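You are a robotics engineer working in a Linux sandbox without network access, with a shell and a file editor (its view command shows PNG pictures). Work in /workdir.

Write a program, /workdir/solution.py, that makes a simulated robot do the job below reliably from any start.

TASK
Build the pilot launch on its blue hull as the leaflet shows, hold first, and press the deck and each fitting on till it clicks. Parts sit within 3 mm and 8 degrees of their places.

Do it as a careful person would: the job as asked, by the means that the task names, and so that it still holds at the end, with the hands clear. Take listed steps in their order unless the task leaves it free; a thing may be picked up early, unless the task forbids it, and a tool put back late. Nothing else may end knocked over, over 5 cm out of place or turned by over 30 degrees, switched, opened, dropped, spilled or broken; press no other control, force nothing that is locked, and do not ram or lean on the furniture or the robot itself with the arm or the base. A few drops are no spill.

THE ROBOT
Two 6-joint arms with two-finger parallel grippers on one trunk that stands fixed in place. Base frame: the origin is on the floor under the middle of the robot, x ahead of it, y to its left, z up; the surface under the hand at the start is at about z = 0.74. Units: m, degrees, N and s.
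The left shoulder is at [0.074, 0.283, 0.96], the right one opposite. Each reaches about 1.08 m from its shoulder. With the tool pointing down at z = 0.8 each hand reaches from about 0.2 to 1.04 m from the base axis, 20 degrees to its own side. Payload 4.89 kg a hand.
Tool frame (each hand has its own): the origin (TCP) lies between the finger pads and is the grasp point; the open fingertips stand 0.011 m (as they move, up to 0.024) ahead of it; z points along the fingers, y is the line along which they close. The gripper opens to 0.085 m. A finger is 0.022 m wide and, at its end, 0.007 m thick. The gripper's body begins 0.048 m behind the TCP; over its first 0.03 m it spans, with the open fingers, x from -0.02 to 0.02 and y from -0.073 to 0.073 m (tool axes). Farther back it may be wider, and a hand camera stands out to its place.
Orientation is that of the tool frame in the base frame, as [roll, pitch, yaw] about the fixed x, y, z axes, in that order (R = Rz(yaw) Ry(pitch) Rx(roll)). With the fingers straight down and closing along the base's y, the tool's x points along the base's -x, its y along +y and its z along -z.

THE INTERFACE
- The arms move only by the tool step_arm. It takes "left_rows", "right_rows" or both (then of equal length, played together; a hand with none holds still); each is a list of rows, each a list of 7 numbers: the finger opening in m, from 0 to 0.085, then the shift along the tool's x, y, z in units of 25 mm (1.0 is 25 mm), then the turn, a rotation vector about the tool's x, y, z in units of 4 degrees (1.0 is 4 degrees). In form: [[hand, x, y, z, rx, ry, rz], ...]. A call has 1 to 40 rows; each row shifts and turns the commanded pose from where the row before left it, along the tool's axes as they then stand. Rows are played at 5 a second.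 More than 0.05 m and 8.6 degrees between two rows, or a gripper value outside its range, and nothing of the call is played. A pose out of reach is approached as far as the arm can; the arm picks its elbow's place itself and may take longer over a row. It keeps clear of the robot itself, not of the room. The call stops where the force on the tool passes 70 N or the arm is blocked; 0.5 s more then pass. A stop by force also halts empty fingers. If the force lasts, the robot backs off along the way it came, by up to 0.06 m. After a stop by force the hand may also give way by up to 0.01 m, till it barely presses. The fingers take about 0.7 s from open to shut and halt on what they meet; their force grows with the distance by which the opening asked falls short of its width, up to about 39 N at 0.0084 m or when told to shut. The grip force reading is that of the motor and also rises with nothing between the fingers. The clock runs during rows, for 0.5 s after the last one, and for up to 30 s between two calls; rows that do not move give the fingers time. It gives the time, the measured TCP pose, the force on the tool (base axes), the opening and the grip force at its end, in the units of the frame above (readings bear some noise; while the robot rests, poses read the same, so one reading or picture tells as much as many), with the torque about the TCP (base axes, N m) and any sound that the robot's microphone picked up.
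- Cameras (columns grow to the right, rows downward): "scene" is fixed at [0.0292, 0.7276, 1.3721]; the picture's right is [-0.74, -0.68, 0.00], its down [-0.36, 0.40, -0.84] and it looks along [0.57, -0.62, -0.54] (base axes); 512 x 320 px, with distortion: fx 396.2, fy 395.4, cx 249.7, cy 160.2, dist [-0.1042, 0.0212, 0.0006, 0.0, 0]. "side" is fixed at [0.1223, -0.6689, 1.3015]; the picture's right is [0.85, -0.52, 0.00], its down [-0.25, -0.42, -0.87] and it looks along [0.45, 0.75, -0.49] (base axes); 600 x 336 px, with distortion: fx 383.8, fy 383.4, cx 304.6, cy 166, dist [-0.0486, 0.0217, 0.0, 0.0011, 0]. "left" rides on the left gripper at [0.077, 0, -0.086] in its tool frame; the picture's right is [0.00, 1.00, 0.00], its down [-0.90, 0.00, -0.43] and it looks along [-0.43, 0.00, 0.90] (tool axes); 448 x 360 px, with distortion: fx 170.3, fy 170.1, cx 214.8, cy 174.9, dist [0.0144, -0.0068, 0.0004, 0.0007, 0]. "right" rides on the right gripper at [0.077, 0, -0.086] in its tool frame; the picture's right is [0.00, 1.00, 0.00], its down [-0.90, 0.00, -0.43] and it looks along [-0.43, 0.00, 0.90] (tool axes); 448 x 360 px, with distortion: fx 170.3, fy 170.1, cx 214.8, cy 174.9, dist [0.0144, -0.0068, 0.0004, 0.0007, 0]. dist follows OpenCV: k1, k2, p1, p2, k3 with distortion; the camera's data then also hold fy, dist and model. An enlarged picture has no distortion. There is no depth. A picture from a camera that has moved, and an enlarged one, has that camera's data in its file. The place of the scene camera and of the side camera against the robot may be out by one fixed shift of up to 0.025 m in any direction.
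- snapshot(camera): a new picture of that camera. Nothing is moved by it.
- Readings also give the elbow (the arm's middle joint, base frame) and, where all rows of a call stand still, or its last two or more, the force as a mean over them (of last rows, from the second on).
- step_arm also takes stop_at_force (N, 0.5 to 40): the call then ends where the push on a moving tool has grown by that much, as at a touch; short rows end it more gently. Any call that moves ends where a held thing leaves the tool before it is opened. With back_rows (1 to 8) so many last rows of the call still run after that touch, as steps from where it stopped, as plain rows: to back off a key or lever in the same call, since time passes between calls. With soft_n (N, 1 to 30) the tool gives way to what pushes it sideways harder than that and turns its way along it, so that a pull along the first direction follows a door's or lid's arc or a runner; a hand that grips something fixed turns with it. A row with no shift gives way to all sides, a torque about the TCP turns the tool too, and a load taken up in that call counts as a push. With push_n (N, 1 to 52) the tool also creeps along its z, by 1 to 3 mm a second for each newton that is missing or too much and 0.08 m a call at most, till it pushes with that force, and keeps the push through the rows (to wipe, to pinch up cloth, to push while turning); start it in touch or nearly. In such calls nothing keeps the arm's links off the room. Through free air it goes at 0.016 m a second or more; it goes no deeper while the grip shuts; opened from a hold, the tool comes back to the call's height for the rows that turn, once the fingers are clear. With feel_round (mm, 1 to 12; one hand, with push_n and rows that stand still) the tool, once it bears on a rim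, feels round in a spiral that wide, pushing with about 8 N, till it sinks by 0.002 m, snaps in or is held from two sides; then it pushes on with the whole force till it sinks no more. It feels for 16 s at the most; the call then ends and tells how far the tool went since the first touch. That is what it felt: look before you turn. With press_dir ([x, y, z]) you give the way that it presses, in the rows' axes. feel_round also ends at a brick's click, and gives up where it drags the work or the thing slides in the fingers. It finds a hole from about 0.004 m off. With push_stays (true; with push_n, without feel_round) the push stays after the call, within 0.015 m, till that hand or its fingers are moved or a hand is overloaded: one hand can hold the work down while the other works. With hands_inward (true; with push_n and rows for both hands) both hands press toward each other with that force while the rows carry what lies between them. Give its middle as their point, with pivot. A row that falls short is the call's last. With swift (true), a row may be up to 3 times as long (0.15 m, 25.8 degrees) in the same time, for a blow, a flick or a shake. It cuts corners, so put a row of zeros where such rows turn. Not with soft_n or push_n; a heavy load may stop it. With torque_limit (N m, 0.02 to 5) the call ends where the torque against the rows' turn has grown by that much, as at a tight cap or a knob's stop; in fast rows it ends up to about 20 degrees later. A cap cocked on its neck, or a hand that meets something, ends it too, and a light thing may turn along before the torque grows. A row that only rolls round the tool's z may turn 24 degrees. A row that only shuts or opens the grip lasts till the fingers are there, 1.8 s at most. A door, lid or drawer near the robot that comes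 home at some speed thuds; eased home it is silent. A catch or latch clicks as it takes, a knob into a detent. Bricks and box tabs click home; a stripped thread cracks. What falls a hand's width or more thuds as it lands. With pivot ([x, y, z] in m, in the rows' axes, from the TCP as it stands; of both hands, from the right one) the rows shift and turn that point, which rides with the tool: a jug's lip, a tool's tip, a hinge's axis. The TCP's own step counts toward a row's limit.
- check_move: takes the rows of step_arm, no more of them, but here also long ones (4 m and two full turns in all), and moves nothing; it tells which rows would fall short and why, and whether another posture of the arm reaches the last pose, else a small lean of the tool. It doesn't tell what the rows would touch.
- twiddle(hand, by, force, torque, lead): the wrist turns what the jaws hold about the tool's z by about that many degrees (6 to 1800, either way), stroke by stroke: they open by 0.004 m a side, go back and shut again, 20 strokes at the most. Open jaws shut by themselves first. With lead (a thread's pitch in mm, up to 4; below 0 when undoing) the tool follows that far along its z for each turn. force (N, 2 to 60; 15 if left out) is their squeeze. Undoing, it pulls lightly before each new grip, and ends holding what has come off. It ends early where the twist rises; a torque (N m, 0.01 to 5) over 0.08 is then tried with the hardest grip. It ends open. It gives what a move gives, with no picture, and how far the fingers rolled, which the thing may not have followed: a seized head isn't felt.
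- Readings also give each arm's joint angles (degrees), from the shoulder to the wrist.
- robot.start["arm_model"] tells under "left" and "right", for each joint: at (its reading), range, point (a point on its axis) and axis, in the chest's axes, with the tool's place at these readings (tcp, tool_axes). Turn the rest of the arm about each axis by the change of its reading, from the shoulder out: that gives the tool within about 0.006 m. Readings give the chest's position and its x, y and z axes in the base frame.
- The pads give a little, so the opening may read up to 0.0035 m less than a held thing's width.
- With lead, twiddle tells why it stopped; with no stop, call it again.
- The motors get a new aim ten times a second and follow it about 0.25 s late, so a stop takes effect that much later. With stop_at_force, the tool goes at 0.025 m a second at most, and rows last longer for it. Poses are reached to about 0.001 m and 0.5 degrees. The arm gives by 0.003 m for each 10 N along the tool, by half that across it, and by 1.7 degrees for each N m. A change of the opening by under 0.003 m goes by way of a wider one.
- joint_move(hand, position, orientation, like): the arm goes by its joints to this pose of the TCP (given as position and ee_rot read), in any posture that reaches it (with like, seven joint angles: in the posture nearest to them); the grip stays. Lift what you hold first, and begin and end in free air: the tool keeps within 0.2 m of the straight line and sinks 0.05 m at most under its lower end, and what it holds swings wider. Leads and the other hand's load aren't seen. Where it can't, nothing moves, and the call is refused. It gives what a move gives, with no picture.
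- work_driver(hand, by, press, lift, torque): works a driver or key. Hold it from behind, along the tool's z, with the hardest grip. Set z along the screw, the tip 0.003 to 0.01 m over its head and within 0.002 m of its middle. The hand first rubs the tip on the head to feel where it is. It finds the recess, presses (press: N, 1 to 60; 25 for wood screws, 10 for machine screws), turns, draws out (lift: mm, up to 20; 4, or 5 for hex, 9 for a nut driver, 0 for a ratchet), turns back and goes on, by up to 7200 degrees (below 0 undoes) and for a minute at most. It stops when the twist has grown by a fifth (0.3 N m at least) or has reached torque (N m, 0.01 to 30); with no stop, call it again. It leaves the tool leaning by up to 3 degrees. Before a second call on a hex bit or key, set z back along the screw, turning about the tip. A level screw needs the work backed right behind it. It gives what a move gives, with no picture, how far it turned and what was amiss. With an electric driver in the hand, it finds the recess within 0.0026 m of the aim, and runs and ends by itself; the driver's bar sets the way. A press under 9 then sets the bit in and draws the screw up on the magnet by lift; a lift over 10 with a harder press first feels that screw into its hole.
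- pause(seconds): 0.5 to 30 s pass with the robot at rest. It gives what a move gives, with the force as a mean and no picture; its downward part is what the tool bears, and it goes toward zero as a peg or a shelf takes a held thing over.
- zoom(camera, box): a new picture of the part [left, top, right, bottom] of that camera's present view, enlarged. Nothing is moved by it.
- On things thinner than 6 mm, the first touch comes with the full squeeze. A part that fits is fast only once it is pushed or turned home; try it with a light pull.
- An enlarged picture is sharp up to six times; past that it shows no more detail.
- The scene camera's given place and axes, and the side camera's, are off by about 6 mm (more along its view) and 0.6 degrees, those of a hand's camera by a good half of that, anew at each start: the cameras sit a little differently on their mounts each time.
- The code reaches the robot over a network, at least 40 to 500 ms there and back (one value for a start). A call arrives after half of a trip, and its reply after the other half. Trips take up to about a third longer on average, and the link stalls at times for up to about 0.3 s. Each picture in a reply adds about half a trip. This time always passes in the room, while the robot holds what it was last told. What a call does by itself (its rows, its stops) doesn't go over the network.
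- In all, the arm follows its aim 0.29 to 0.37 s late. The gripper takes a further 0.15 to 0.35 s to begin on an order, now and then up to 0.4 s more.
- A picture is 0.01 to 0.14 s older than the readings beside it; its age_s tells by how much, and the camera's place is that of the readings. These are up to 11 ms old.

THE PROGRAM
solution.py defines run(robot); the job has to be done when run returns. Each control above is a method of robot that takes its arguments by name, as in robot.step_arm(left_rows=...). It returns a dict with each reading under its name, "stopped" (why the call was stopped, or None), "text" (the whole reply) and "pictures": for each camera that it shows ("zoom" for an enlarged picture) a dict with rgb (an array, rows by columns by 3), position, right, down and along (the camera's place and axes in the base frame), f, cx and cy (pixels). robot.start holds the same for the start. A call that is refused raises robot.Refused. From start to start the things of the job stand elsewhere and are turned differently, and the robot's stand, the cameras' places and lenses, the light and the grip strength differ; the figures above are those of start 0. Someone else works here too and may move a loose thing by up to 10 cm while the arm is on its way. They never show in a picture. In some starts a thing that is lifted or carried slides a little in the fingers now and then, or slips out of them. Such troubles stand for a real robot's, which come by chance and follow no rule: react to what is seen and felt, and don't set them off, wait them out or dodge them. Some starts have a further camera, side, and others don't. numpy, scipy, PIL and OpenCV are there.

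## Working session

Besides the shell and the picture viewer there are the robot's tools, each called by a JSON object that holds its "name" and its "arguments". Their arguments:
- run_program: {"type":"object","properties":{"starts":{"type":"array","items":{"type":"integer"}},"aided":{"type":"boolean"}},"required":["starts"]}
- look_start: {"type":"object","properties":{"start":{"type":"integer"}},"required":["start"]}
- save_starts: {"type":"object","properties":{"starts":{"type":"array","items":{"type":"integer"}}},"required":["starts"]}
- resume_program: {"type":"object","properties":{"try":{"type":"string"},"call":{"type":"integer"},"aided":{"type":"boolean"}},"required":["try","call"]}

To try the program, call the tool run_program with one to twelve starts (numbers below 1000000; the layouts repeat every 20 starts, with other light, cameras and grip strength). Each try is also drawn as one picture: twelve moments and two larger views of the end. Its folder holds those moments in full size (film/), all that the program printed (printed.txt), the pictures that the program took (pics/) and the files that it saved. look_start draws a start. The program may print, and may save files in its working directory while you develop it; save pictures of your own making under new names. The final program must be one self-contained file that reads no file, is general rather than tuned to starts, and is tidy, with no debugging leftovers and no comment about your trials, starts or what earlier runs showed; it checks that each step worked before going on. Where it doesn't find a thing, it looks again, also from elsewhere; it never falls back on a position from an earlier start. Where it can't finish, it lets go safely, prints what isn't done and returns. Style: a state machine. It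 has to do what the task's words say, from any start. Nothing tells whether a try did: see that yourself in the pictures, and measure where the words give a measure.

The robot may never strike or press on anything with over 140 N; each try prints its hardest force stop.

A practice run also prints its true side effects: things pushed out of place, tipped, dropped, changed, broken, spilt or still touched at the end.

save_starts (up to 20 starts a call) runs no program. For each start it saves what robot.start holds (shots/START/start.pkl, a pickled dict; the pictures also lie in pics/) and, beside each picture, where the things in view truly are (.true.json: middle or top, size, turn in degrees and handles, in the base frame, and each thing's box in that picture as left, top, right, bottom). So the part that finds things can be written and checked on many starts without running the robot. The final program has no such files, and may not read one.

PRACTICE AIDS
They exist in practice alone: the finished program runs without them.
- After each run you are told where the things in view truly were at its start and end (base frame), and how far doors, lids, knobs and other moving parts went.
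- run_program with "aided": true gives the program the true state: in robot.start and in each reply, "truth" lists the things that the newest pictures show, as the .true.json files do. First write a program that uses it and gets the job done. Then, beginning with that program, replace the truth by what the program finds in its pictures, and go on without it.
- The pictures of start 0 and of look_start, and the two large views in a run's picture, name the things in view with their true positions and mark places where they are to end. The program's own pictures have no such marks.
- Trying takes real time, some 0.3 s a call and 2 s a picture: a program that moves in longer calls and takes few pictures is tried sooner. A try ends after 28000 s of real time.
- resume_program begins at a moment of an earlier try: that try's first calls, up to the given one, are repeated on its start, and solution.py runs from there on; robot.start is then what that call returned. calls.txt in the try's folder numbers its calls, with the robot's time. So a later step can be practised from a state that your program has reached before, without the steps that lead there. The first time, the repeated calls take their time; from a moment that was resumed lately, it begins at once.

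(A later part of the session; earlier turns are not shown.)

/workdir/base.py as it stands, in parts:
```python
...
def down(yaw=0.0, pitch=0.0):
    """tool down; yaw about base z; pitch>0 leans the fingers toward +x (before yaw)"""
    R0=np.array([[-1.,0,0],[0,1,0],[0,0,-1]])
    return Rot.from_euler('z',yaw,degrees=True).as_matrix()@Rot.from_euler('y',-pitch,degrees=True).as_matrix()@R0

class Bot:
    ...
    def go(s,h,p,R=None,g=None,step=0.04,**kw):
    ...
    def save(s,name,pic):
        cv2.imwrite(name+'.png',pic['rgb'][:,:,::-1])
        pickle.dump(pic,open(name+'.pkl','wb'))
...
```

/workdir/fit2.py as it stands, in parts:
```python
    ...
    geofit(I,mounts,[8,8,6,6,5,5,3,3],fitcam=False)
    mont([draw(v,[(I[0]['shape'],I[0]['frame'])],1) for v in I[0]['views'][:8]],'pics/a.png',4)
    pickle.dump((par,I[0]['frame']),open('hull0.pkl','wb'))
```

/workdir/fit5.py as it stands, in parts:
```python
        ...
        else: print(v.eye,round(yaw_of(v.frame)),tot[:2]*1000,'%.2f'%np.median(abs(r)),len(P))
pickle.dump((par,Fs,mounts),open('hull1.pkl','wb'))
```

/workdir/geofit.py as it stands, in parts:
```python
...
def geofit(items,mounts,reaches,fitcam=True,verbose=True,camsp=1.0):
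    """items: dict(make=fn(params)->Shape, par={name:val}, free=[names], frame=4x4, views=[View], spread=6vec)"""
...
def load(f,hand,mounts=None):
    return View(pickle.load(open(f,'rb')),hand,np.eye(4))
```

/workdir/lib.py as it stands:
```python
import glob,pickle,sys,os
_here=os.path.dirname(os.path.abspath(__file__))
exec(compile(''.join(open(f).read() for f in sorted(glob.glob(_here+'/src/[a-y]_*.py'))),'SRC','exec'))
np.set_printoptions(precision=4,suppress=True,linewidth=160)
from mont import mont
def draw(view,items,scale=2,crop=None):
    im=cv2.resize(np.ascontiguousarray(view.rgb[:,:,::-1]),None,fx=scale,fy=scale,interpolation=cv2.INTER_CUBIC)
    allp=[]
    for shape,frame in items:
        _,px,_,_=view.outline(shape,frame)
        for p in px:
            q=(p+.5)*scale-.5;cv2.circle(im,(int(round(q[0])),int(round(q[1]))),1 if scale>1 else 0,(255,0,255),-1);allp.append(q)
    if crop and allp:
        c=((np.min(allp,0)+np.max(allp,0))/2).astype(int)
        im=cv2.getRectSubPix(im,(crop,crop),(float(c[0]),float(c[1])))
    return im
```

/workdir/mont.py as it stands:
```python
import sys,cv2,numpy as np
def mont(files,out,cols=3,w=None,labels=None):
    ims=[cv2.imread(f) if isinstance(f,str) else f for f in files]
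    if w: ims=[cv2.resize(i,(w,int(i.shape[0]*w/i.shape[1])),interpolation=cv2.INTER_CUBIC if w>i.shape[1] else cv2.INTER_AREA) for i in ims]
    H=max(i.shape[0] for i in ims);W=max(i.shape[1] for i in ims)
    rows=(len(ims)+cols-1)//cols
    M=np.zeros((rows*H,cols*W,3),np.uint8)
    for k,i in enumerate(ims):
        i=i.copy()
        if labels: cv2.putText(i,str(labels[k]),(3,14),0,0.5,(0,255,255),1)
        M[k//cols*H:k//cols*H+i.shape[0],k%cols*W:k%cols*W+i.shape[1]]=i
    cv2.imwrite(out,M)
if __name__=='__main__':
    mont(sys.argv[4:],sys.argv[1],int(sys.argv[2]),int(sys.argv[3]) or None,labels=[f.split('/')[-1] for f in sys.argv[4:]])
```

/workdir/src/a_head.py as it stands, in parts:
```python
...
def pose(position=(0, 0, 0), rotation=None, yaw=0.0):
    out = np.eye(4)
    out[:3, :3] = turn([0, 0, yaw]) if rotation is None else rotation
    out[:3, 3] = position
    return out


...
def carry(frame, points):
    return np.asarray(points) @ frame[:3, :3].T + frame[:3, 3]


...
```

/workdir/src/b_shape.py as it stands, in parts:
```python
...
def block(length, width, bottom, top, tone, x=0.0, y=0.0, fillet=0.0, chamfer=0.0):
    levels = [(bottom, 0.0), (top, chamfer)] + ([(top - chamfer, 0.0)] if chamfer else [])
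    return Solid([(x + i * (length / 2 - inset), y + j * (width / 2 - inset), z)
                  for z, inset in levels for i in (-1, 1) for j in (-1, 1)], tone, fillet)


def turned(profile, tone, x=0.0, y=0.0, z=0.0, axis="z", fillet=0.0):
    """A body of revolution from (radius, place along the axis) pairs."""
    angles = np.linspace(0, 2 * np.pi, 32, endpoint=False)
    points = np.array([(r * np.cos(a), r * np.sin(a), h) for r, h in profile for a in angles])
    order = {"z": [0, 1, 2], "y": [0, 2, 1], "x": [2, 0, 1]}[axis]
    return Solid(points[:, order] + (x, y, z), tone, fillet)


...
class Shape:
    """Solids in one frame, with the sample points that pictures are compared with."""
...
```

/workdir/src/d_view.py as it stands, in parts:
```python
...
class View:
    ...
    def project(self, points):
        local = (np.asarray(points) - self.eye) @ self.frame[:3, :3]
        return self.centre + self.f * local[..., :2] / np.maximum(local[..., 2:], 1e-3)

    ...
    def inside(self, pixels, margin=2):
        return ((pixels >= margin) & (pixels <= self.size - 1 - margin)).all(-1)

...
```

```bash
cd /workdir; cat > fit6.py <<'E'
from fit2 import *
par,Fs,mounts=pickle.load(open('hull1.pkl','rb'))
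h='right'
V=[load(f'runs/006_start0/H{k:02d}.pkl',h) for k in range(11)]+[load(f,h) for f in sorted(glob.glob(f'runs/007_start0/Hr*.pkl'))]
par.update(F=36,x1=83,x2=35,x3=-22,x4=-70,cl=1.5,ct=3,cT=42,cc=1.5,cz=40)
for v in V:v.frame=v.given@mounts[h]
F=Fs[h]
def orth(v,F,x0,x1,y0,y1,z,res=.25):
    X,Y=np.meshgrid(np.arange(x0,x1,res),np.arange(y1,y0,-res));P=carry(F,np.stack([X,Y,X*0+z],-1)*MM)
    px=v.project(P);im=cv2.remap(v.rgb,px.astype(np.float32),None,cv2.INTER_CUBIC).astype(np.float32);im[~v.inside(px)]=np.nan;return im
a=np.nanmedian([orth(v,F,-175,205,-70,70,70) for v in V],0)
g=np.nan_to_num((a[...,1]-np.maximum(a[...,0],a[...,2]))/a[...,1])>0.07
for x in list(range(-168,-162))+list(range(-160,200,10))+[193,195,196,197]:
    r=np.flatnonzero(g[:,int((x+175)*4)]);print(x,(70-r[0]/4+.125,70-r[-1]/4-.125) if len(r) else None,end='; ')
b=np.nanmedian([orth(v,F,-95,95,-25,25,42,.125) for v in [V[k] for k in(1,2,10,12,13,15,16,18,19)]],0)
for x in range(-90,100,10):cv2.putText(b,str(x),(int((x+95)*8),14),0,.45,(255,0,0));b[:30,int((x+95)*8)]=(255,0,0)
cv2.imwrite('pics/a.png',np.nan_to_num(np.vstack([a,b]))[:,:,::-1].clip(0,255).astype(np.uint8))
E
python3 fit6.py 2>/dev/null
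cat > fit7.py <<'E'
from geofit import *
_,Fs,mounts=pickle.load(open('hull1.pkl','rb'))
M={}
M['servo']=(lambda p:Shape([block(26,14,0,p['h'],'blue',fillet=p['f']),turned([(p['r'],p['z']),(p['r'],p['t'])],'white')]),dict(h=22,f=.8,r=6.5,z=24.5,t=27),[0.709,0.349],55,'left')
M['motor']=(lambda p:Shape([block(p['l'],24,0,20,'metal',x=p['x'],fillet=p['f']),block(4,24,0,20,'red',x=p['xr'],fillet=1.5),block(4,p['w2'],0,20,'metal',x=p['xp'],fillet=1.5),turned([(p['r'],p['s0']),(p['r'],-18)],'brass',z=p['z'],axis='x')]),dict(l=28,x=0,f=3,xr=16,xp=-16,w2=22,r=4,s0=-27,z=11),[0.508,0.3935],17,'left')
M['post']=(lambda p:Shape([turned([(p['r'],0),(p['r'],p['a']),(p['w'],p['b'])],'brass'),turned([(p['w'],p['b']),(p['w'],p['c'])],'brass'),turned([(p['w'],p['c']),(p['r'],p['d']),(p['r'],p['e']),(p['q'],p['t'])],'brass')]),dict(r=10,a=10,w=7.5,b=14,c=19,d=23,e=25,q=7,t=26),[0.818,-0.26],0,'right')
M['winch']=(lambda p:Shape([block(20,30,0,p['h'],'dark',fillet=.8),*[block(p['l'],p['t'],p['h'],p['H'],'dark',y=s*p['y'],fillet=.8) for s in(-1,1)],turned([(p['r'],-12),(p['r'],12)],'brass',z=p['z'],axis='y')]),dict(h=9,l=17,t=3,H=26,y=13.5,r=5.5,z=18),[0.386,-0.239],-45,'right')
M['raft']=(lambda p:Shape([block(p['l'],p['w'],0,p['h'],'dark',fillet=.8),turned([(p['r'],-p['L']),(p['r'],p['L'])],'white',z=p['z'],axis='y',fillet=1)]+[turned([(p['r']+.2,s*p['y']-.8),(p['r']+.2,s*p['y']+.8)],'orange',z=p['z'],axis='y') for s in(-1,1)]),dict(l=16,w=26,h=9,r=9,L=16,z=17,y=8),[0.727,0.051],-96,'right')
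M['dome']=(lambda p:Shape([turned([(p['r0'],0),(p['R'],p['a'])],'white'),turned([(p['R'],p['a']),(p['R'],p['b'])],'blue'),turned([(p['R'],p['b']),(p['R'],p['c']),(p['q'],p['d']),(p['q2'],p['t'])],'white')]),dict(r0=10,R=11,a=5,b=7,c=11,q=9,d=16,q2=5,t=18),[0.5215,-0.094],0,'right')
M['mast']=(lambda p:Shape([turned([(p['R'],0),(p['R'],p['a'])],'yellow'),turned([(p['r'],p['a']),(p['r'],p['t'])],'yellow'),turned([(p['q'],p['b']),(p['q'],p['c'])],'red'),turned([(p['q'],p['d']),(p['q'],p['e'])],'white')]),dict(R=7.5,a=16,r=3,t=58,q=4.5,b=36,c=40,d=46,e=50),[0.7385,-0.2755],0,'right')
M['cabin']=(lambda p:Shape([block(88,54,0,p['h'],'white',fillet=p['f']),block(p['L'],p['W'],p['h'],p['t'],'grey',x=p['x'],chamfer=1.4),peg(p['r'],p['h'],p['pt'],p['px'])]),dict(h=26,f=1.5,L=46,W=40,t=32,x=13,r=3,pt=33,px=-31),[0.486,0.013],116,'right')
M['wheelhouse']=(lambda p:Shape([block(52,46,0,p['h'],'orange',fillet=p['f']),block(p['L'],p['W'],p['h'],p['t'],'grey',chamfer=1.4)]+[block(.4,p['ww'],p['w0'],p['w1'],'dark',x=26,y=k*p['wy']) for k in(-1,0,1)]+[block(p['sw'],.4,p['w0'],p['w1'],'dark',x=x,y=s*23) for s in(-1,1) for x in(p['xa'],p['xb'])]),dict(h=27,f=1.5,L=48,W=42,t=33,ww=12,w0=12,w1=22,wy=14,sw=13,xa=15,xb=0),[0.75,-0.17],-105,'right')
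M['roof']=(lambda p:Shape([block(p['l'],p['w'],0,p['h'],'white',fillet=p['f']),peg(p['r1'],p['h'],p['t'],p['x1']),peg(p['r2'],p['h'],p['t'],p['x2']),block(p['vl'],p['vw'],p['v0'],p['v1'],'dark',x=p['vx'])]),dict(l=56,w=50,h=9,f=1.5,r1=3,r2=4.5,t=16,x1=-14,x2=13,vl=5,vw=46,v0=6,v1=8,vx=30),[0.547,-0.2575],-46,'right')
M['deck']=(lambda p:Shape([block(202,88,0,p['h'],'plank',fillet=p['f']),block(p['L'],p['W'],p['h'],p['t'],'grey',x=p['x'],chamfer=1.4),block(p['bl'],p['bw'],p['h'],p['bt'],'white',x=p['bx'],fillet=1.5),peg(p['r'],p['bt'],p['pt'],p['bx']),block(p['rl'],p['rw'],p['h'],p['t'],'grey',x=p['rx'],chamfer=1.4)]),dict(h=10,f=1,L=82,W=48,t=16,x=40,bl=40,bw=38,bt=30,bx=-39,r=6,pt=37,rl=10,rw=20,rx=-84),[0.456,0.183],-87,'left')
items=[]
for n,(mk,par,xy,yaw,h) in M.items():
    fs=[f'{n}_{k}' for k in range(4) if (n,k) not in(('raft',1),)] if n!='deck' else [f'deck{a}_{k}' for a in'AB' for k in range(4)]
    items.append(dict(name=n,make=mk,par=par,free=[],frame=pose([*xy,Fs[h][2,3]],yaw=yaw),views=[load(f'runs/005_start0/{f}.pkl',h) for f in fs],spread=[.01,.01,1e-7,1e-5,1e-5,1e-5 if n in('post','dome','mast') else 5]))
geofit(items,mounts,[14,10,8,6,5],fitcam=False,verbose=False)
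for I in items:I['free']=[k for k in I['par'] if k!='f']
geofit(items,mounts,[6,5,5,4,3,3],fitcam=False,verbose=False)
for I in items:I['free']=[k for k in I['par']]
geofit(items,mounts,[2,2,2,2],fitcam=False)
mont([draw(v,[(I['shape'],I['frame'])],1,300) for I in items[1:] for v in I['views'][1:3]],'pics/b.png',6)
E
python3 fit7.py
```

```text
-168 None; -167 None; -166 None; -165 (np.float64(52.375), np.float64(-52.375)); -164 (np.float64(52.625), np.float64(-53.375)); -163 (np.float64(52.625), np.float64(-53.875)); -160 (np.float64(53.125), np.float64(-54.375)); -150 (np.float64(54.375), np.float64(-54.875)); -140 (np.float64(55.625), np.float64(-55.375)); -130 (np.float64(56.625), np.float64(-56.875)); -120 (np.float64(57.625), np.float64(-57.625)); -110 (np.float64(58.125), np.float64(-58.875)); -100 (np.float64(58.875), np.float64(-58.375)); -90 (np.float64(59.125), np.float64(-59.875)); -80 (np.float64(59.625), np.float64(-60.125)); -70 (np.float64(60.125), np.float64(-60.625)); -60 (np.float64(60.625), np.float64(-60.625)); -50 (np.float64(60.375), np.float64(-60.875)); -40 (np.float64(60.375), np.float64(-60.875)); -30 (np.float64(60.125), np.float64(-69.375)); -20 (np.float64(60.625), np.float64(-68.875)); -10 (np.float64(60.875), np.float64(-60.875)); 0 (np.float64(60.875), np.float64(-60.875)); 10 (np.float64(60.875), np.float64(-60.875)); 20 (np.float64(60.625), np.float64(-60.875)); 30 (np.float64(60.625), np.float64(-60.375)); 40 (np.float64(60.875), np.float64(-61.625)); 50 (np.float64(60.375), np.float64(-60.875)); 60 (np.float64(60.625), np.float64(-60.625)); 70 (np.float64(59.875), np.float64(-59.625)); 80 (np.float64(59.375), np.float64(-59.625)); 90 (np.float64(57.625), np.float64(-58.125)); 100 (np.float64(55.625), np.float64(-54.625)); 110 (np.float64(52.875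), np.float64(-51.875)); 120 (np.float64(49.375), np.float64(-49.125)); 130 (np.float64(45.125), np.float64(-45.375)); 140 (np.float64(40.375), np.float64(-45.375)); 150 (np.float64(35.125), np.float64(-35.125)); 160 (np.float64(28.875), np.float64(-29.875)); 170 (np.float64(21.625), np.float64(-22.625)); 180 (np.float64(13.625), np.float64(-14.875)); 190 (np.float64(62.125), np.float64(-6.625)); 193 (np.float64(62.625), np.float64(-4.125)); 195 (np.float64(62.125), np.float64(-1.875)); 196 None; 197 (np.float64(59.125), np.float64(58.875)); left [ 0.702  -1.8426 -3.4124] [0.1782 0.2063 0.1917]
right [ 3.5464  0.2156 -4.0116] [ 0.303   0.5278 -0.4864]
servo [0.7091 0.3488 0.739 ] 55.4 med 0.40 in 0.82 {'h': 22.22, 'f': 1.17, 'r': 6.51, 'z': 25.26, 't': 27.16}
motor [0.5082 0.3933 0.739 ] 17.5 med 1.00 in 0.51 {'l': 28.49, 'x': -0.08, 'f': 3.03, 'xr': 16.0, 'xp': -15.64, 'w2': 21.03, 'r': 3.78, 's0': -26.28, 'z': 11.07}
post [ 0.8182 -0.2596  0.7399] 0.0 med 0.37 in 0.84 {'r': 9.95, 'a': 9.05, 'w': 7.5, 'b': 12.62, 'c': 23.23, 'd': 25.23, 'e': 25.29, 'q': 7.0, 't': 26.0}
winch [ 0.3859 -0.2394  0.7399] -45.1 med 0.87 in 0.58 {'h': 10.84, 'l': 15.61, 't': 2.77, 'H': 26.04, 'y': 13.55, 'r': 5.12, 'z': 17.55}
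raft [0.7273 0.0514 0.7399] -95.7 med 0.49 in 0.87 {'l': 15.44, 'w': 25.65, 'h': 12.05, 'r': 8.96, 'L': 16.08, 'z': 17.12, 'y': 7.99}
dome [ 0.5195 -0.0914  0.7399] -0.0 med 0.39 in 0.74 {'r0': 9.78, 'R': 10.91, 'a': 5.93, 'b': 7.98, 'c': 12.25, 'q': 8.99, 'd': 16.21, 'q2': 5.0, 't': 18.0}
mast [ 0.7339 -0.2752  0.7399] 0.0 med 0.71 in 0.66 {'R': 7.38, 'a': 15.93, 'r': 2.83, 't': 56.06, 'q': 4.25, 'b': 36.13, 'c': 40.98, 'd': 45.96, 'e': 51.36}
cabin [0.4858 0.0125 0.7399] 115.7 med 0.44 in 0.80 {'h': 26.8, 'f': 2.95, 'L': 46.38, 'W': 40.19, 't': 32.31, 'x': 12.06, 'r': 2.95, 'pt': 33.24, 'px': -30.94}
wheelhouse [ 0.7498 -0.1702  0.7399] -105.3 med 0.55 in 0.76 {'h': 26.94, 'f': 2.51, 'L': 47.16, 'W': 41.14, 't': 32.98, 'ww': 11.79, 'w0': 13.2, 'w1': 22.91, 'wy': 13.98, 'sw': 11.85, 'xa': 15.9, 'xb': 1.9}
roof [ 0.5507 -0.2543  0.7399] -46.6 med 0.39 in 0.72 {'l': 57.3, 'w': 49.95, 'h': 10.36, 'f': 2.57, 'r1': 3.0, 'r2': 4.53, 't': 17.0, 'x1': -14.58, 'x2': 13.34, 'vl': 4.96, 'vw': 44.01, 'v0': 8.8, 'v1': 8.7, 'vx': 29.92}
deck [0.4553 0.1833 0.739 ] -87.3 med 0.53 in 0.77 {'h': 10.19, 'f': 1.96, 'L': 82.13, 'W': 47.99, 't': 16.26, 'x': 39.96, 'bl': 39.83, 'bw': 37.93, 'bt': 30.02, 'bx': -39.99, 'r': 5.92, 'pt': 37.16, 'rl': 10.18, 'rw': 19.97, 'rx': -83.96}
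```

View /workdir/pics/a.png

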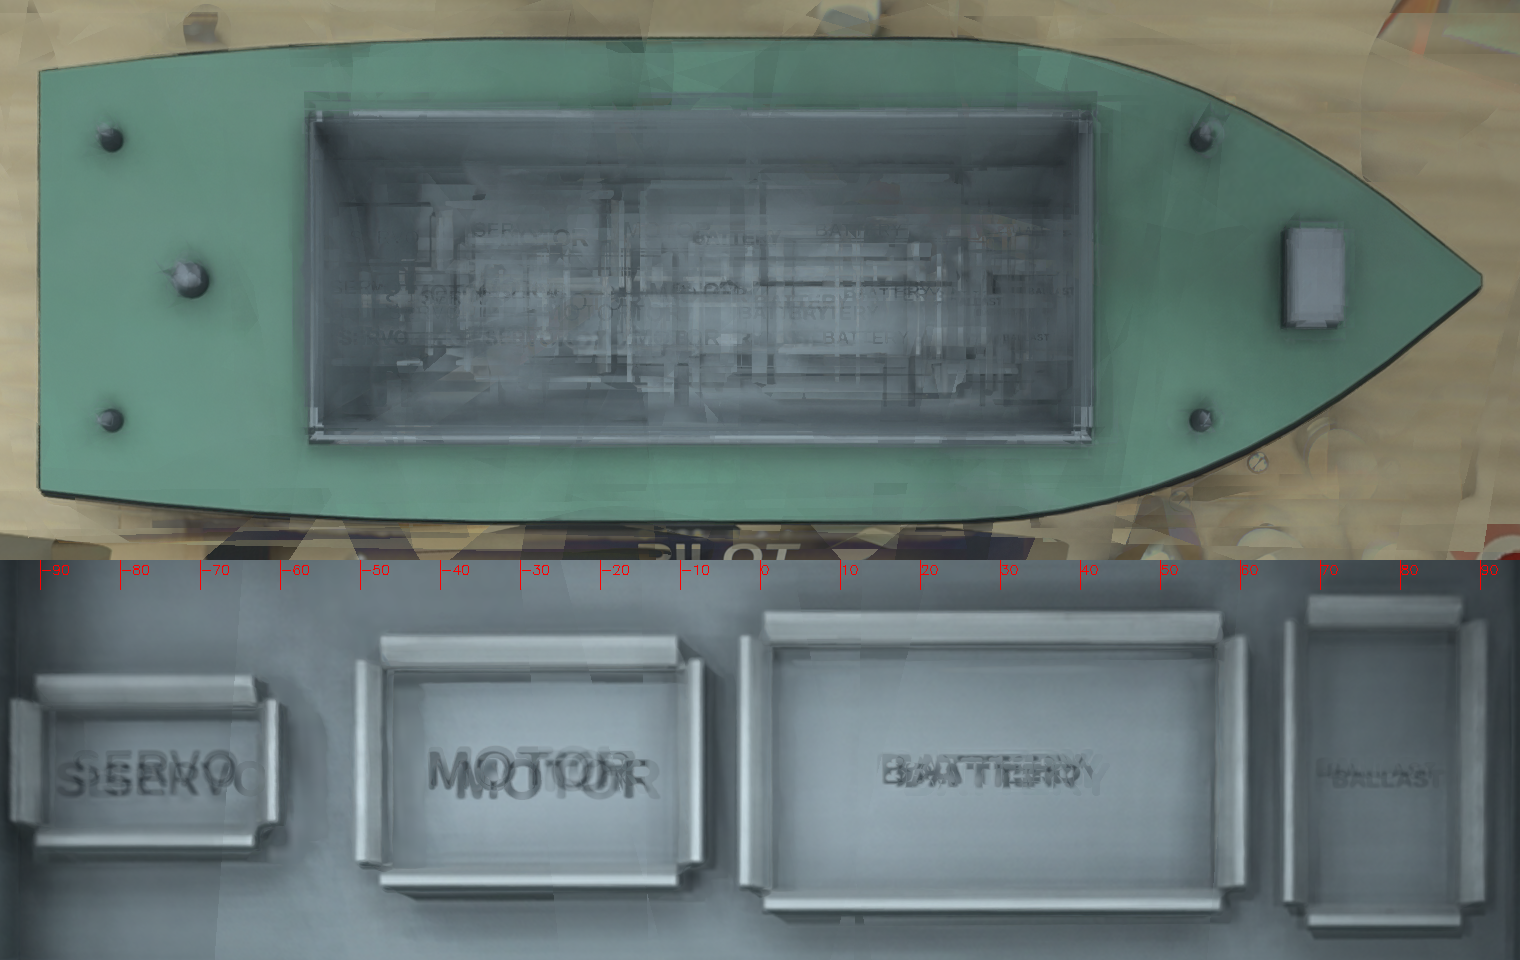

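View /workdir/pics/b.png

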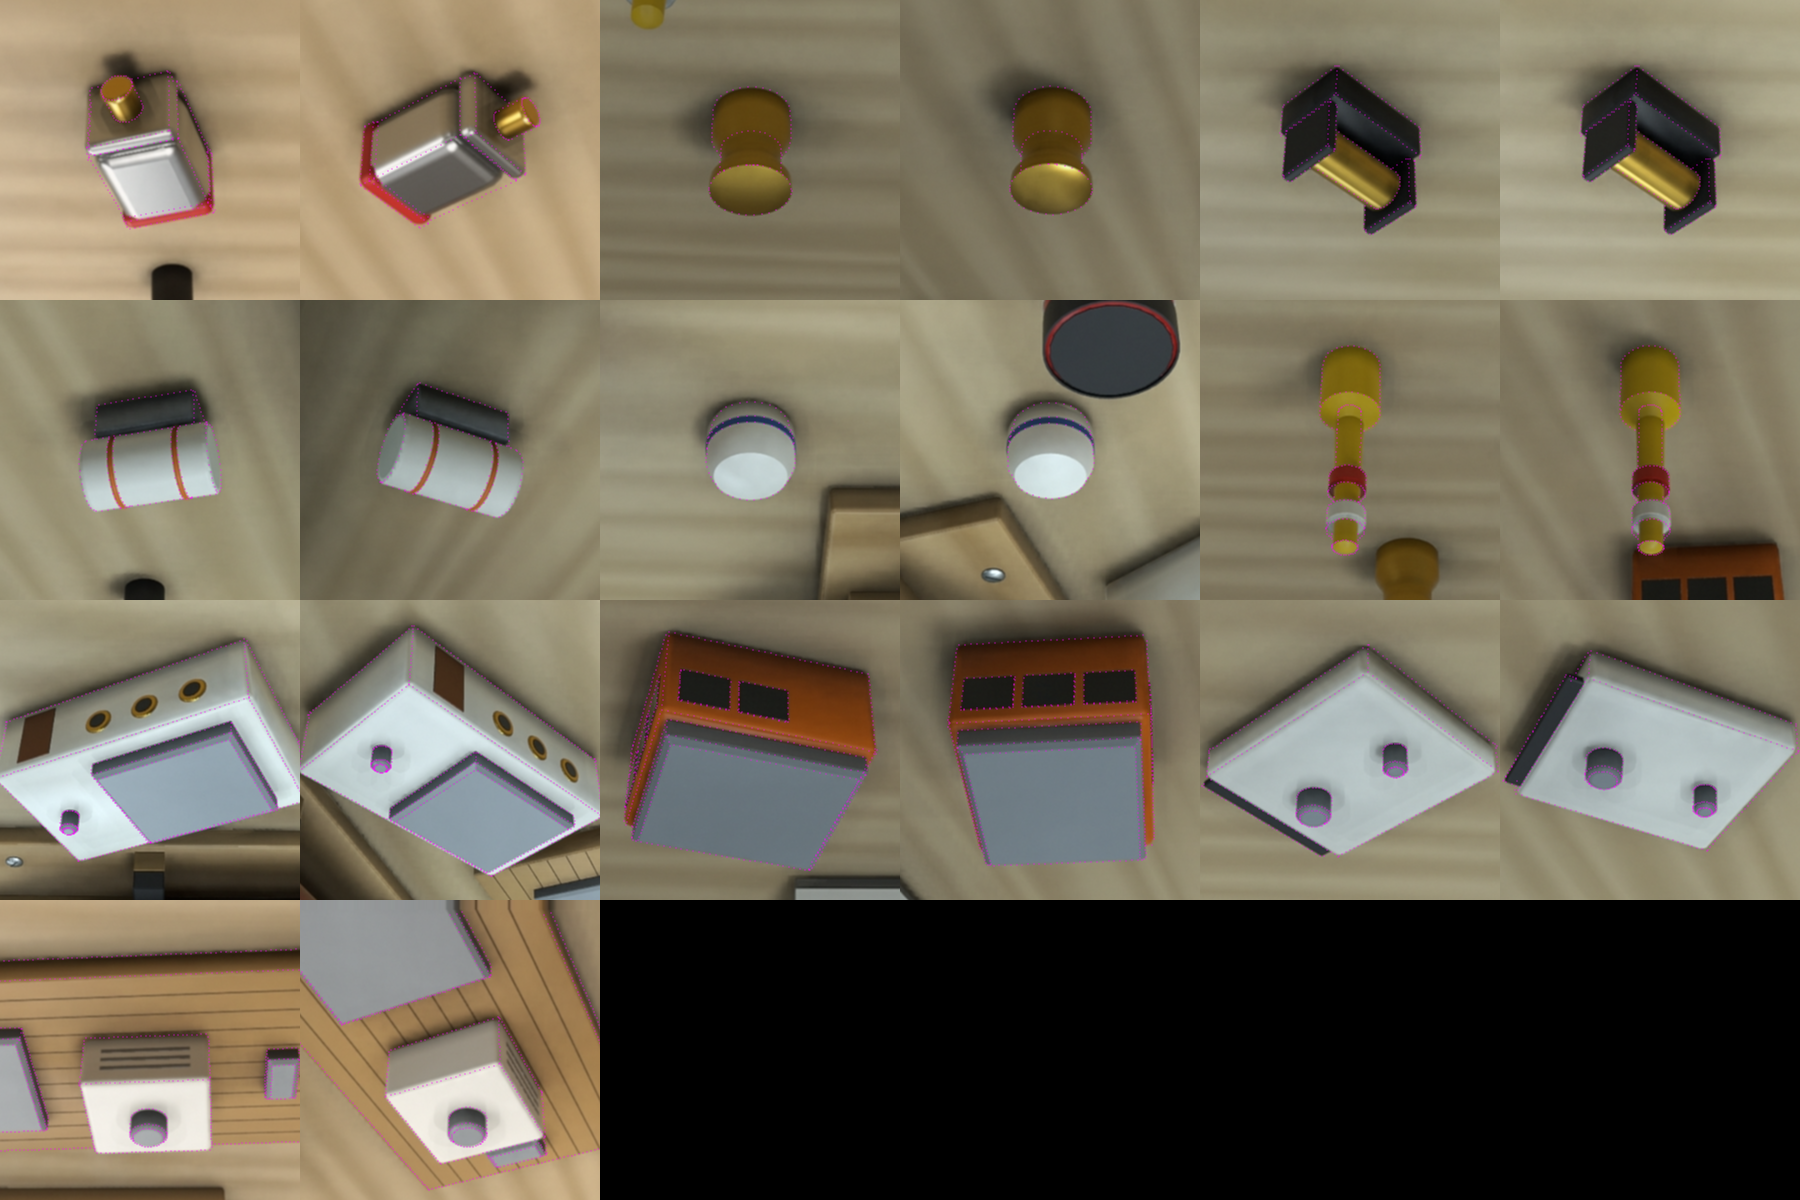

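```bash
cd /workdir; cat > tb.py <<'E'
class T(Bot):
    def st(s,h,tag=''):
        r=s.last;extra=[l for l in r['text'].split('\n') if not l.startswith(('left_','right_','chest','time_s',h+' joints'))]
        print(tag,r['time_s'],s.H(h),r[h+'_ee_rot'],r.get(h+'_mean force',r[h+'_contact_force']),r[h+'_moment'],r[h+'_finger_gap'],r[h+'_grasp_force'],extra,[k for k in r if 'sound' in k or 'hear' in k])
    O={'left':np.array([0.6087,0.096,0.739]),'right':np.array([0.6101,0.0949,0.74])}
    def W(s,h,x,y,z): return s.O[h]+np.array([y,-x,z])/1000
    def H(s,h):
        d=(s.pose(h)[0]-s.O[h])*1000;return np.round([-d[1],d[0],d[2]],1)
    def raw(s,h,rows,**kw):
        s.last=s.r.step_arm(**{h+'_rows':[[s.gap[h] if len(r)==6 else r[0],*r[-6:]] for r in rows]},**kw);return s.last
    def z(s,h,name):
        s.raw(h,[[0]*6]);r=s.r.zoom(camera=h,box=[165,165,265,245]);s.save(name,r['pictures']['zoom']);pickle.dump(s.last,open(name+'.rd','wb'))
    def pick(s,h,n,xy,yaw,w,zt):
        """zt: TCP height over table, mm"""
        z0=s.O[h][2];s.go(h,[*s.pose(h)[0][:2],0.97])
        s.go(h,[*xy,0.95],down(yaw),g=w+0.016);s.go(h,[*xy,z0+0.08],down(yaw));s.go(h,[*xy,z0+zt/1000],down(yaw),step=0.015)
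        s.z(h,n+'_a');s.st(h,n+' at')
        s.gap[h]=0;s.raw(h,[[0]*6]*2);s.st(h,n+' shut');s.z(h,n+'_b')
        s.go(h,[*xy,0.95],down(yaw),step=0.02);s.z(h,n+'_c');s.st(h,n+' up')
    def hover(s,h,n,x,y,z,yaw,zt):
        s.go(h,s.W(h,x,y,210),down(yaw));s.go(h,s.W(h,x,y,z+zt+12),down(yaw),step=0.02);s.z(h,n+'_d');s.st(h,n+' hover; seat z %.1f'%(z+zt))
    def sink(s,h,n,fmax=30,N=14):
        s.raw(h,[[0,0,0.04,0,0,0]]*14,stop_at_force=4);s.st(h,' touch')
        for k in range(N):
            r=s.raw(h,[[0,0,0.06,0,0,0],[0]*6,[0]*6]);s.st(h,' step')
            if r[h+'_mean force'][2]>fmax or 'click' in r['text']:break
    def leave(s,h,n,w):
        s.raw(h,[[0,0,-0.08,0,0,0]]);s.z(h,n+'_e')
        s.gap[h]=w+0.01;s.raw(h,[[0]*6]*2);s.go(h,s.pose(h)[0]+[0,0,0.06],step=0.02);s.z(h,n+'_f');s.st(h,' left')
E
cat > body.py <<'E'
def run(robot):
    b=T(robot);h='left'
    b.go('right',[0.45,-0.5,1.05],down())
    b.pick(h,'b1',(0.5819,0.400),0,0.016,27);b.hover(h,'b1',-147,-35,70,90,27);b.sink(h,'b1');b.leave(h,'b1',0.016)
    b.pick(h,'b2',(0.3808,0.315),0,0.016,27);b.hover(h,'b2',-147,36.5,70,90,27);b.sink(h,'b2');b.leave(h,'b2',0.016)
    b.pick(h,'servo',(0.7091,0.3488),55.4,0.014,33);b.hover(h,'servo',-77,0,36,-90,33);b.sink(h,'servo',8);b.leave(h,'servo',0.014)
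    b.pick(h,'weight',(0.3728,0.0902),-42.5,0.034,31);b.hover(h,'weight',78,1.0,36,90,31);b.sink(h,'weight',8);b.leave(h,'weight',0.034)
    a=np.radians(-87.3);xy=np.array([0.4553,0.1833])-0.033*np.array([np.cos(a),np.sin(a)])
    b.pick(h,'deck',xy,-87.3,0.038,35);b.hover(h,'deck',-33,0,70,-90,35);b.sink(h,'deck',40,20);b.leave(h,'deck',0.038)
E
cat base.py tb.py body.py > solution.py
```

```text
(no output)
```

{"name": "run_program", "arguments": {"starts": [0]}}

```text
start 0: the program ran to its end; ended at 214 s after 165 calls; force stops 0; side effects: none; picture: runs/008_start0/film.png
truly, at the start (base frame, m): steering servo middle [0.71, 0.348, 0.753], turned 55.0 degrees; launch motor middle [0.505, 0.391, 0.75], turned 17.0 degrees; launch battery middle [0.779, 0.429, 0.75], turned 20.0 degrees; trim weight middle [0.374, 0.089, 0.748], turned -43.0 degrees; main deck middle [0.457, 0.182, 0.758], turned -87.0 degrees; deck bollard middle [0.758, 0.128, 0.75], turned 122.0 degrees; deck bollard middle [0.382, 0.314, 0.75], turned -32.0 degrees; deck bollard middle [0.722, 0.226, 0.75], turned 5.0 degrees; deck bollard middle [0.583, 0.399, 0.75], turned -102.0 degrees; towing post middle [0.818, -0.26, 0.753], turned -165.0 degrees; anchor winch middle [0.386, -0.239, 0.753], turned -45.0 degrees; launch cabin middle [0.486, 0.013, 0.756], turned 116.0 degrees; life raft middle [0.727, 0.051, 0.753], turned -96.0 degrees; mushroom vent middle [0.425, -0.081, 0.75], turned -154.0 degrees; smoke stack middle [0.488, -0.145, 0.757], turned -118.0 degrees; wheelhouse middle [0.75, -0.17, 0.756], turned -105.0 degrees
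truly, at the end (base frame, m): steering servo middle [0.61, 0.173, 0.789], turned -90.0 degrees; launch motor middle [0.505, 0.391, 0.75], turned 17.0 degrees; launch battery middle [0.779, 0.429, 0.75], turned 20.0 degrees; trim weight middle [0.61, 0.019, 0.784], turned 90.0 degrees; main deck middle [0.609, 0.094, 0.832], turned -90.0 degrees; deck bollard middle [0.758, 0.128, 0.75], turned 122.0 degrees; deck bollard middle [0.645, 0.244, 0.82], turned 59.0 degrees; deck bollard middle [0.722, 0.226, 0.75], turned 5.0 degrees; deck bollard middle [0.575, 0.244, 0.82], turned -11.0 degrees; towing post middle [0.818, -0.26, 0.753], turned -165.0 degrees; anchor winch middle [0.386, -0.239, 0.753], turned -45.0 degrees; launch cabin middle [0.486, 0.013, 0.756], turned 116.0 degrees; life raft middle [0.727, 0.051, 0.753], turned -96.0 degrees; mushroom vent middle [0.425, -0.081, 0.75], turned -154.0 degrees; smoke stack middle [0.488, -0.145, 0.757], turned -118.0 degrees; wheelhouse middle [0.75, -0.17, 0.756], turned -105.0 degrees
.9, 0.1, -89.8] [-2.52, 0.93, 10.9] [0.16, 0.14, -0.06] 0.0342 39.1 [] []
 left 166.1 [ 78.2   0.7 124.2] [-179.9, -0.1, -89.8] [-0.08, -0.24, 0.15] [-0.01, -0.03, -0.02] 0.044 0.1 [] []
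deck at 176.9 [-120.5 -155.4   35. ] [179.6, 0.1, 92.7] [0.01, 0.03, 0.03] [-0.01, 0.04, 0.01] 0.0542 0.0 [] []
deck shut 178.5 [-120.5 -155.3   35.2] [179.6, 0.1, 92.7] [-0.04, 0.02, 0.67] [0.2, 0.12, 0.03] 0.0381 39.1 [] []
deck up 183.0 [-120.6 -155.2  209.5] [-180.0, 0.0, 92.7] [0.15, -0.05, -0.67] [0.06, 0.01, 0.0] 0.0381 39.2 [] []
deck hover; seat z 105.0 187.5 [-33.4  -0.8 117.2] [180.0, 0.1, 89.9] [-0.18, -0.18, -1.2] [0.06, 0.03, -0.03] 0.0381 39.0 [] []
 touch 190.2 [-33.4   0.  111.1] [179.9, -0.2, 89.8] [0.6, -0.2, 0.4] [0.17, 0.02, -0.06] 0.0381 38.8 ["stopped in row 11 (left hand): the force on the tool changed by as much as was asked; the commanded pose now lies on the row's line, as far along as the tool got"] []
 step 191.6 [-33.   -0.3 110.7] [179.7, -0.5, 89.9] [0.6, 0.68, 3.17] [0.41, -0.09, -0.05] 0.0381 38.8 [] []
 step 192.9 [-3.290e+01 -1.000e-01  1.106e+02] [179.7, -0.5, 89.9] [-0.56, -0.16, 6.51] [0.33, -0.12, 0.01] 0.0381 38.3 [] []
 step 194.3 [-33.    0.  110.4] [179.7, -0.6, 89.9] [0.2, 1.16, 8.56] [0.42, -0.05, 0.02] 0.0381 38.8 [] []
 step 195.6 [-32.9   0.2 110.3] [179.7, -0.7, 89.8] [0.15, 1.75, 10.58] [0.5, -0.05, -0.02] 0.0381 38.6 [] []
 step 196.9 [-32.8   0.5 109.2] [179.8, -0.8, 89.8] [2.46, -0.85, 13.46] [0.5, 0.09, -0.07] 0.0381 38.5 [] []
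 step 198.3 [-32.8   0.5 109.2] [179.8, -0.7, 89.8] [1.53, -0.1, 15.36] [0.48, 0.07, -0.07] 0.0381 38.7 [] []
 step 199.6 [-32.8   0.5 109.2] [179.8, -0.6, 89.8] [0.19, 0.47, 19.52] [0.49, 0.12, -0.08] 0.0381 38.8 [] []
 step 200.9 [-32.8   0.6 109.2] [179.8, -0.6, 89.8] [-0.25, 0.93, 21.95] [0.44, 0.17, -0.07] 0.0381 38.6 [] []
 step 202.3 [-32.8   0.6 109.1] [179.8, -0.5, 89.8] [-1.37, 1.24, 26.31] [0.37, 0.25, -0.01] 0.0381 38.4 [] []
 step 203.6 [-32.8   0.6 109.1] [179.8, -0.4, 89.8] [-2.18, 1.59, 29.19] [0.36, 0.22, -0.07] 0.0381 39.1 [] []
 step 205.0 [-32.8   0.7 109.1] [179.8, -0.2, 89.8] [-5.03, 0.98, 33.53] [0.29, 0.27, -0.07] 0.0381 38.5 [] []
 step 206.3 [-32.8   0.7 109. ] [179.8, -0.2, 89.8] [-3.74, 2.94, 35.89] [0.24, 0.27, -0.11] 0.0381 38.7 [] []
 step 207.7 [-32.8   0.8 109. ] [179.7, 0.0, 89.8] [-6.84, 2.25, 40.37] [0.18, 0.29, -0.06] 0.0381 38.1 [] []
 left 214.3 [-3.330e+01 -1.000e-01  1.531e+02] [180.0, 0.2, 90.1] [0.09, -0.11, -0.19] [-0.01, -0.03, 0.01] 0.0481 0.1 [] []
```

```bash
cd /workdir; grep -v '^deck' runs/008_start0/printed.txt | head -62 | sed 's/stopped in row.*got/STOP/; s/\[\] \[\]//' | cut -c1-200; cd runs/008_start0; python3 ../../mont.py ../../pics/a.png 5 360 b1_{a,b,d,e,f}.png servo_{a,b,d,e,f}.png weight_{a,b,d,e,f}.png deck_{a,b,d,e,f}.png
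```

```text
b1 at 9.9 [-303.4  -26.8   26.2] [-179.9, -0.1, 179.9] [-0.07, 0.17, 0.08] [0.0, 0.01, 0.01] 0.0324 0.1 
b1 shut 11.5 [-303.5  -26.7   26.2] [-179.9, -0.1, 179.9] [0.03, -0.19, 0.09] [-0.01, 0.07, -0.01] 0.0152 38.9 
b1 up 16.2 [-303.3  -27.   210.6] [-179.9, -0.1, 179.9] [-0.08, -0.03, -0.07] [-0.01, -0.06, 0.02] 0.0152 39.3 
b1 hover; seat z 97.0 22.3 [-147.   -34.1  109.8] [-179.7, 0.2, -89.7] [0.16, -0.36, -0.02] [0.0, 0.03, -0.05] 0.0152 38.9 
 touch 25.3 [-146.   -34.2  102. ] [-179.7, 0.2, -89.7] [0.8, -1.4, 0.3] [-0.03, -0.03, 0.02] 0.0152 38.9 ["STOP"] []
 step 26.6 [-146.3  -34.7  102.1] [-179.6, 0.1, -89.7] [1.27, -2.4, 2.56] [-0.07, -0.02, 0.0] 0.0152 38.8 
 step 27.9 [-145.9  -34.3  101.4] [-179.5, 0.0, -89.7] [0.51, -3.36, 5.89] [-0.09, -0.03, 0.0] 0.0152 39.0 
 step 29.3 [-146.3  -34.    97.3] [-179.7, 0.1, -89.7] [0.54, -3.34, 1.77] [-0.07, 0.0, 0.02] 0.0152 39.0 
 step 30.6 [-146.3  -34.3   97.1] [-179.6, 0.1, -89.7] [1.34, -2.7, 1.45] [-0.02, -0.02, -0.01] 0.0152 38.5 
 step 32.0 [-146.1  -34.6   96.1] [-179.6, 0.1, -89.7] [0.21, -3.07, 4.34] [-0.04, 0.03, 0.04] 0.0152 38.6 ['heard: snap'] ['heard']
 step 33.3 [-146.1  -34.5   96.1] [-179.8, 0.1, -89.7] [-3.06, -2.34, 7.69] [-0.03, 0.12, 0.03] 0.0152 38.4 
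 step 34.6 [-146.1  -34.6   96.1] [-179.6, 0.1, -89.7] [-0.86, -2.52, 11.32] [-0.06, 0.1, 0.01] 0.0152 38.6 
 step 36.0 [-146.1  -34.6   96.1] [-179.7, 0.3, -89.7] [-2.89, -0.48, 14.15] [0.01, 0.11, 0.0] 0.0152 39.0 
 step 37.3 [-146.1  -34.5   96. ] [-179.6, 0.3, -89.7] [-4.25, -0.21, 19.33] [0.05, 0.16, 0.0] 0.0152 38.6 
 step 38.6 [-146.   -34.4   96. ] [-179.5, 0.3, -89.7] [-5.06, 0.12, 21.61] [0.06, 0.14, 0.0] 0.0152 38.6 
 step 40.0 [-146.1  -34.3   96. ] [-179.4, 0.3, -89.7] [-6.24, 0.55, 26.59] [0.02, 0.09, -0.01] 0.0152 38.5 
 step 41.3 [-146.1  -34.3   95.9] [-179.4, 0.3, -89.7] [-6.98, 0.53, 28.59] [0.06, 0.11, 0.01] 0.0152 38.3 
 step 42.7 [-146.1  -34.2   95.8] [-179.4, 0.4, -89.7] [-7.51, 0.74, 31.53] [0.05, 0.09, -0.01] 0.0152 38.8 
 left 49.0 [-147.8  -34.2  144.5] [-179.8, 0.3, -90.0] [-0.09, 0.05, -0.04] [-0.03, -0.02, 0.01] 0.0261 0.1 
b2 at 57.6 [-219.1 -227.9   26.1] [180.0, 0.1, 180.0] [-0.03, 0.07, 0.03] [0.01, 0.02, -0.03] 0.0321 0.0 
b2 shut 59.4 [-219.1 -227.8   26.2] [180.0, 0.1, 180.0] [0.0, 0.01, 0.01] [0.01, 0.02, 0.0] 0.0155 38.5 
b2 up 64.1 [-219.1 -227.6  211.5] [180.0, 0.1, 180.0] [-0.22, 0.49, 0.28] [-0.01, 0.02, -0.01] 0.0155 38.8 
b2 hover; seat z 97.0 70.2 [-146.7   36.4  109. ] [179.9, 0.0, -89.7] [0.26, 0.17, -0.12] [0.01, 0.02, -0.02] 0.0151 39.0 
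 touch 73.8 [-146.9   35.9   96.1] [179.9, -0.1, -89.8] [0.7, -1.5, 3.0] [0.0, 0.03, -0.02] 0.0151 39.3 ['heard: snap'] ['heard']
 step 75.2 [-146.9   36.    96.1] [179.8, 0.0, -89.8] [-1.25, 0.11, 7.05] [0.05, 0.09, 0.0] 0.0156 39.0 
 step 76.5 [-146.9   36.    96.1] [179.8, 0.0, -89.8] [-1.97, 0.26, 9.67] [0.01, 0.1, -0.01] 0.0156 39.1 
 step 77.8 [-146.8   36.    96.1] [179.9, 0.0, -89.8] [-3.01, 0.42, 14.09] [0.02, 0.13, -0.02] 0.0153 38.8 
 step 79.2 [-146.9   36.2   96. ] [179.9, 0.1, -89.8] [-3.26, 0.7, 16.51] [0.05, 0.14, -0.03] 0.0156 38.9 
 step 80.5 [-146.9   36.8   95.6] [180.0, 0.1, -89.7] [-3.06, 0.29, 20.14] [0.1, 0.16, 0.0] 0.0156 38.7 
 step 81.9 [-146.8   37.1   95.5] [-179.8, 0.2, -89.7] [-2.98, 2.23, 22.66] [0.12, 0.07, 0.01] 0.0156 39.2 
 step 83.2 [-146.8   37.2   95.4] [-179.7, 0.1, -89.7] [-1.95, 0.65, 24.29] [0.08, 0.03, 0.04] 0.0156 38.8 
 step 84.5 [-146.6   37.4   95.7] [-179.7, 0.1, -89.7] [-2.13, 0.38, 28.62] [0.09, 0.04, 0.02] 0.0156 38.4 
 step 85.9 [-146.6   37.5   95.5] [-179.7, 0.0, -89.8] [-3.19, 0.96, 31.34] [0.04, 0.15, 0.0] 0.0156 38.8 
 left 92.1 [-147.    36.3  143.5] [179.6, 0.1, -89.8] [0.17, 0.17, 0.26] [0.03, 0.04, -0.02] 0.0262 0.1 
servo at 99.2 [-252.3  100.8   33.9] [-179.8, 0.0, -124.6] [0.19, 0.04, -0.02] [0.02, -0.01, 0.0] 0.0299 0.2 
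servo shut 101.0 [-252.3  100.8   33.9] [-179.8, 0.0, -124.6] [0.05, 0.09, -0.13] [0.01, -0.03, 0.01] 0.0139 39.3 
servo up 105.5 [-252.9  100.6  211.7] [179.8, 0.2, -124.6] [0.1, -0.33, 0.2] [0.01, -0.01, -0.01] 0.0139 38.9 
servo hover; seat z 69.0 113.2 [-77.    0.9  81. ] [179.9, 0.0, 90.0] [0.26, 0.03, -0.05] [-0.02, 0.01, -0.02] 0.0139 38.5 
 touch 116.8 [-77.1   0.7  70.1] [179.9, 0.0, 90.0] [0.2, 0.2, 0.3] [-0.02, 0.0, -0.07] 0.0139 38.7 ["STOP"] []
 step 118.2 [-77.1   0.7  70.1] [179.9, 0.0, 90.0] [0.04, 0.21, 2.45] [0.03, 0.04, 0.0] 0.0139 38.5 
 step 119.5 [-77.1   0.8  70. ] [179.9, 0.0, 90.0] [-1.03, 0.5, 6.76] [-0.01, 0.07, -0.01] 0.0139 38.6 
 step 120.8 [-77.1   0.9  70. ] [179.9, 0.0, 90.0] [-1.8, 1.05, 9.52] [0.0, 0.11, 0.02] 0.0139 38.9 
 left 127.0 [-77.    0.9 127.8] [179.9, 0.0, 90.0] [0.04, -0.07, 0.11] [-0.04, -0.01, -0.01] 0.0237 0.1 
weight at 134.6 [   5.5 -235.4   31.3] [179.9, 0.4, 137.3] [-0.08, 0.15, 0.19] [-0.03, 0.0, -0.02] 0.0497 0.1 
weight shut 136.4 [   5.4 -235.4   31.4] [179.9, 0.4, 137.3] [-0.03, -0.05, -0.19] [0.0, 0.03, 0.04] 0.0342 38.6 
weight up 140.9 [   6.4 -236.3  211.3] [179.8, 0.1, 137.3] [0.08, -0.1, -0.7] [0.02, -0.03, 0.0] 0.0342 38.4 
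weight hover; seat z 67.0 148.2 [77.2  1.1 79.7] [-179.8, -0.1, -89.8] [-0.05, 0.05, -0.79] [-0.02, 0.01, 0.0] 0.0342 38.5 
 touch 151.3 [77.9  0.5 70.7] [-179.9, -0.2, -89.8] [-0.3, -2.1, -0.8] [-0.08, 0.06, -0.03] 0.0342 38.8 ["STOP"] []
 step 152.6 [77.7  0.2 70.4] [-179.7, -0.3, -89.9] [0.39, -2.46, 0.16] [-0.1, -0.02, -0.06] 0.0342 38.4 
 step 153.9 [77.8  0.5 68.7] [-179.8, -0.3, -89.9] [-0.34, -2.81, 0.19] [-0.09, -0.04, -0.07] 0.0342 38.6 
 step 155.3 [78.   0.6 67.5] [-179.9, -0.1, -89.8] [0.17, -0.65, 1.08] [0.02, 0.03, 0.0] 0.0342 39.2 
 step 156.6 [78.   0.6 67.4] [-179.9, 0.0, -89.8] [-0.55, 0.16, 4.77] [0.04, 0.09, -0.01] 0.0342 38.7 
 step 157.9 [78.   0.9 67.4] [-180.0, -0.1, -89.8] [-2.25, -1.08, 6.91] [0.03, 0.09, 0.02] 0.0342 38.7 
 step 159.3 [78.1  1.  67.3] [-179.9, 0.1, -89.8] [-2.52, 0.93, 10.9] [0.16, 0.14, -0.06] 0.0342 39.1 
 left 166.1 [ 78.2   0.7 124.2] [-179.9, -0.1, -89.8] [-0.08, -0.24, 0.15] [-0.01, -0.03, -0.02] 0.044 0.1 
 touch 190.2 [-33.4   0.  111.1] [179.9, -0.2, 89.8] [0.6, -0.2, 0.4] [0.17, 0.02, -0.06] 0.0381 38.8 ["STOP"] []
 step 191.6 [-33.   -0.3 110.7] [179.7, -0.5, 89.9] [0.6, 0.68, 3.17] [0.41, -0.09, -0.05] 0.0381 38.8 
 step 192.9 [-3.290e+01 -1.000e-01  1.106e+02] [179.7, -0.5, 89.9] [-0.56, -0.16, 6.51] [0.33, -0.12, 0.01] 0.0381 38.3 
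 step 194.3 [-33.    0.  110.4] [179.7, -0.6, 89.9] [0.2, 1.16, 8.56] [0.42, -0.05, 0.02] 0.0381 38.8 
 step 195.6 [-32.9   0.2 110.3] [179.7, -0.7, 89.8] [0.15, 1.75, 10.58] [0.5, -0.05, -0.02] 0.0381 38.6 
 step 196.9 [-32.8   0.5 109.2] [179.8, -0.8, 89.8] [2.46, -0.85, 13.46] [0.5, 0.09, -0.07] 0.0381 38.5 
 step 198.3 [-32.8   0.5 109.2] [179.8, -0.7, 89.8] [1.53, -0.1, 15.36] [0.48, 0.07, -0.07] 0.0381 38.7 
```

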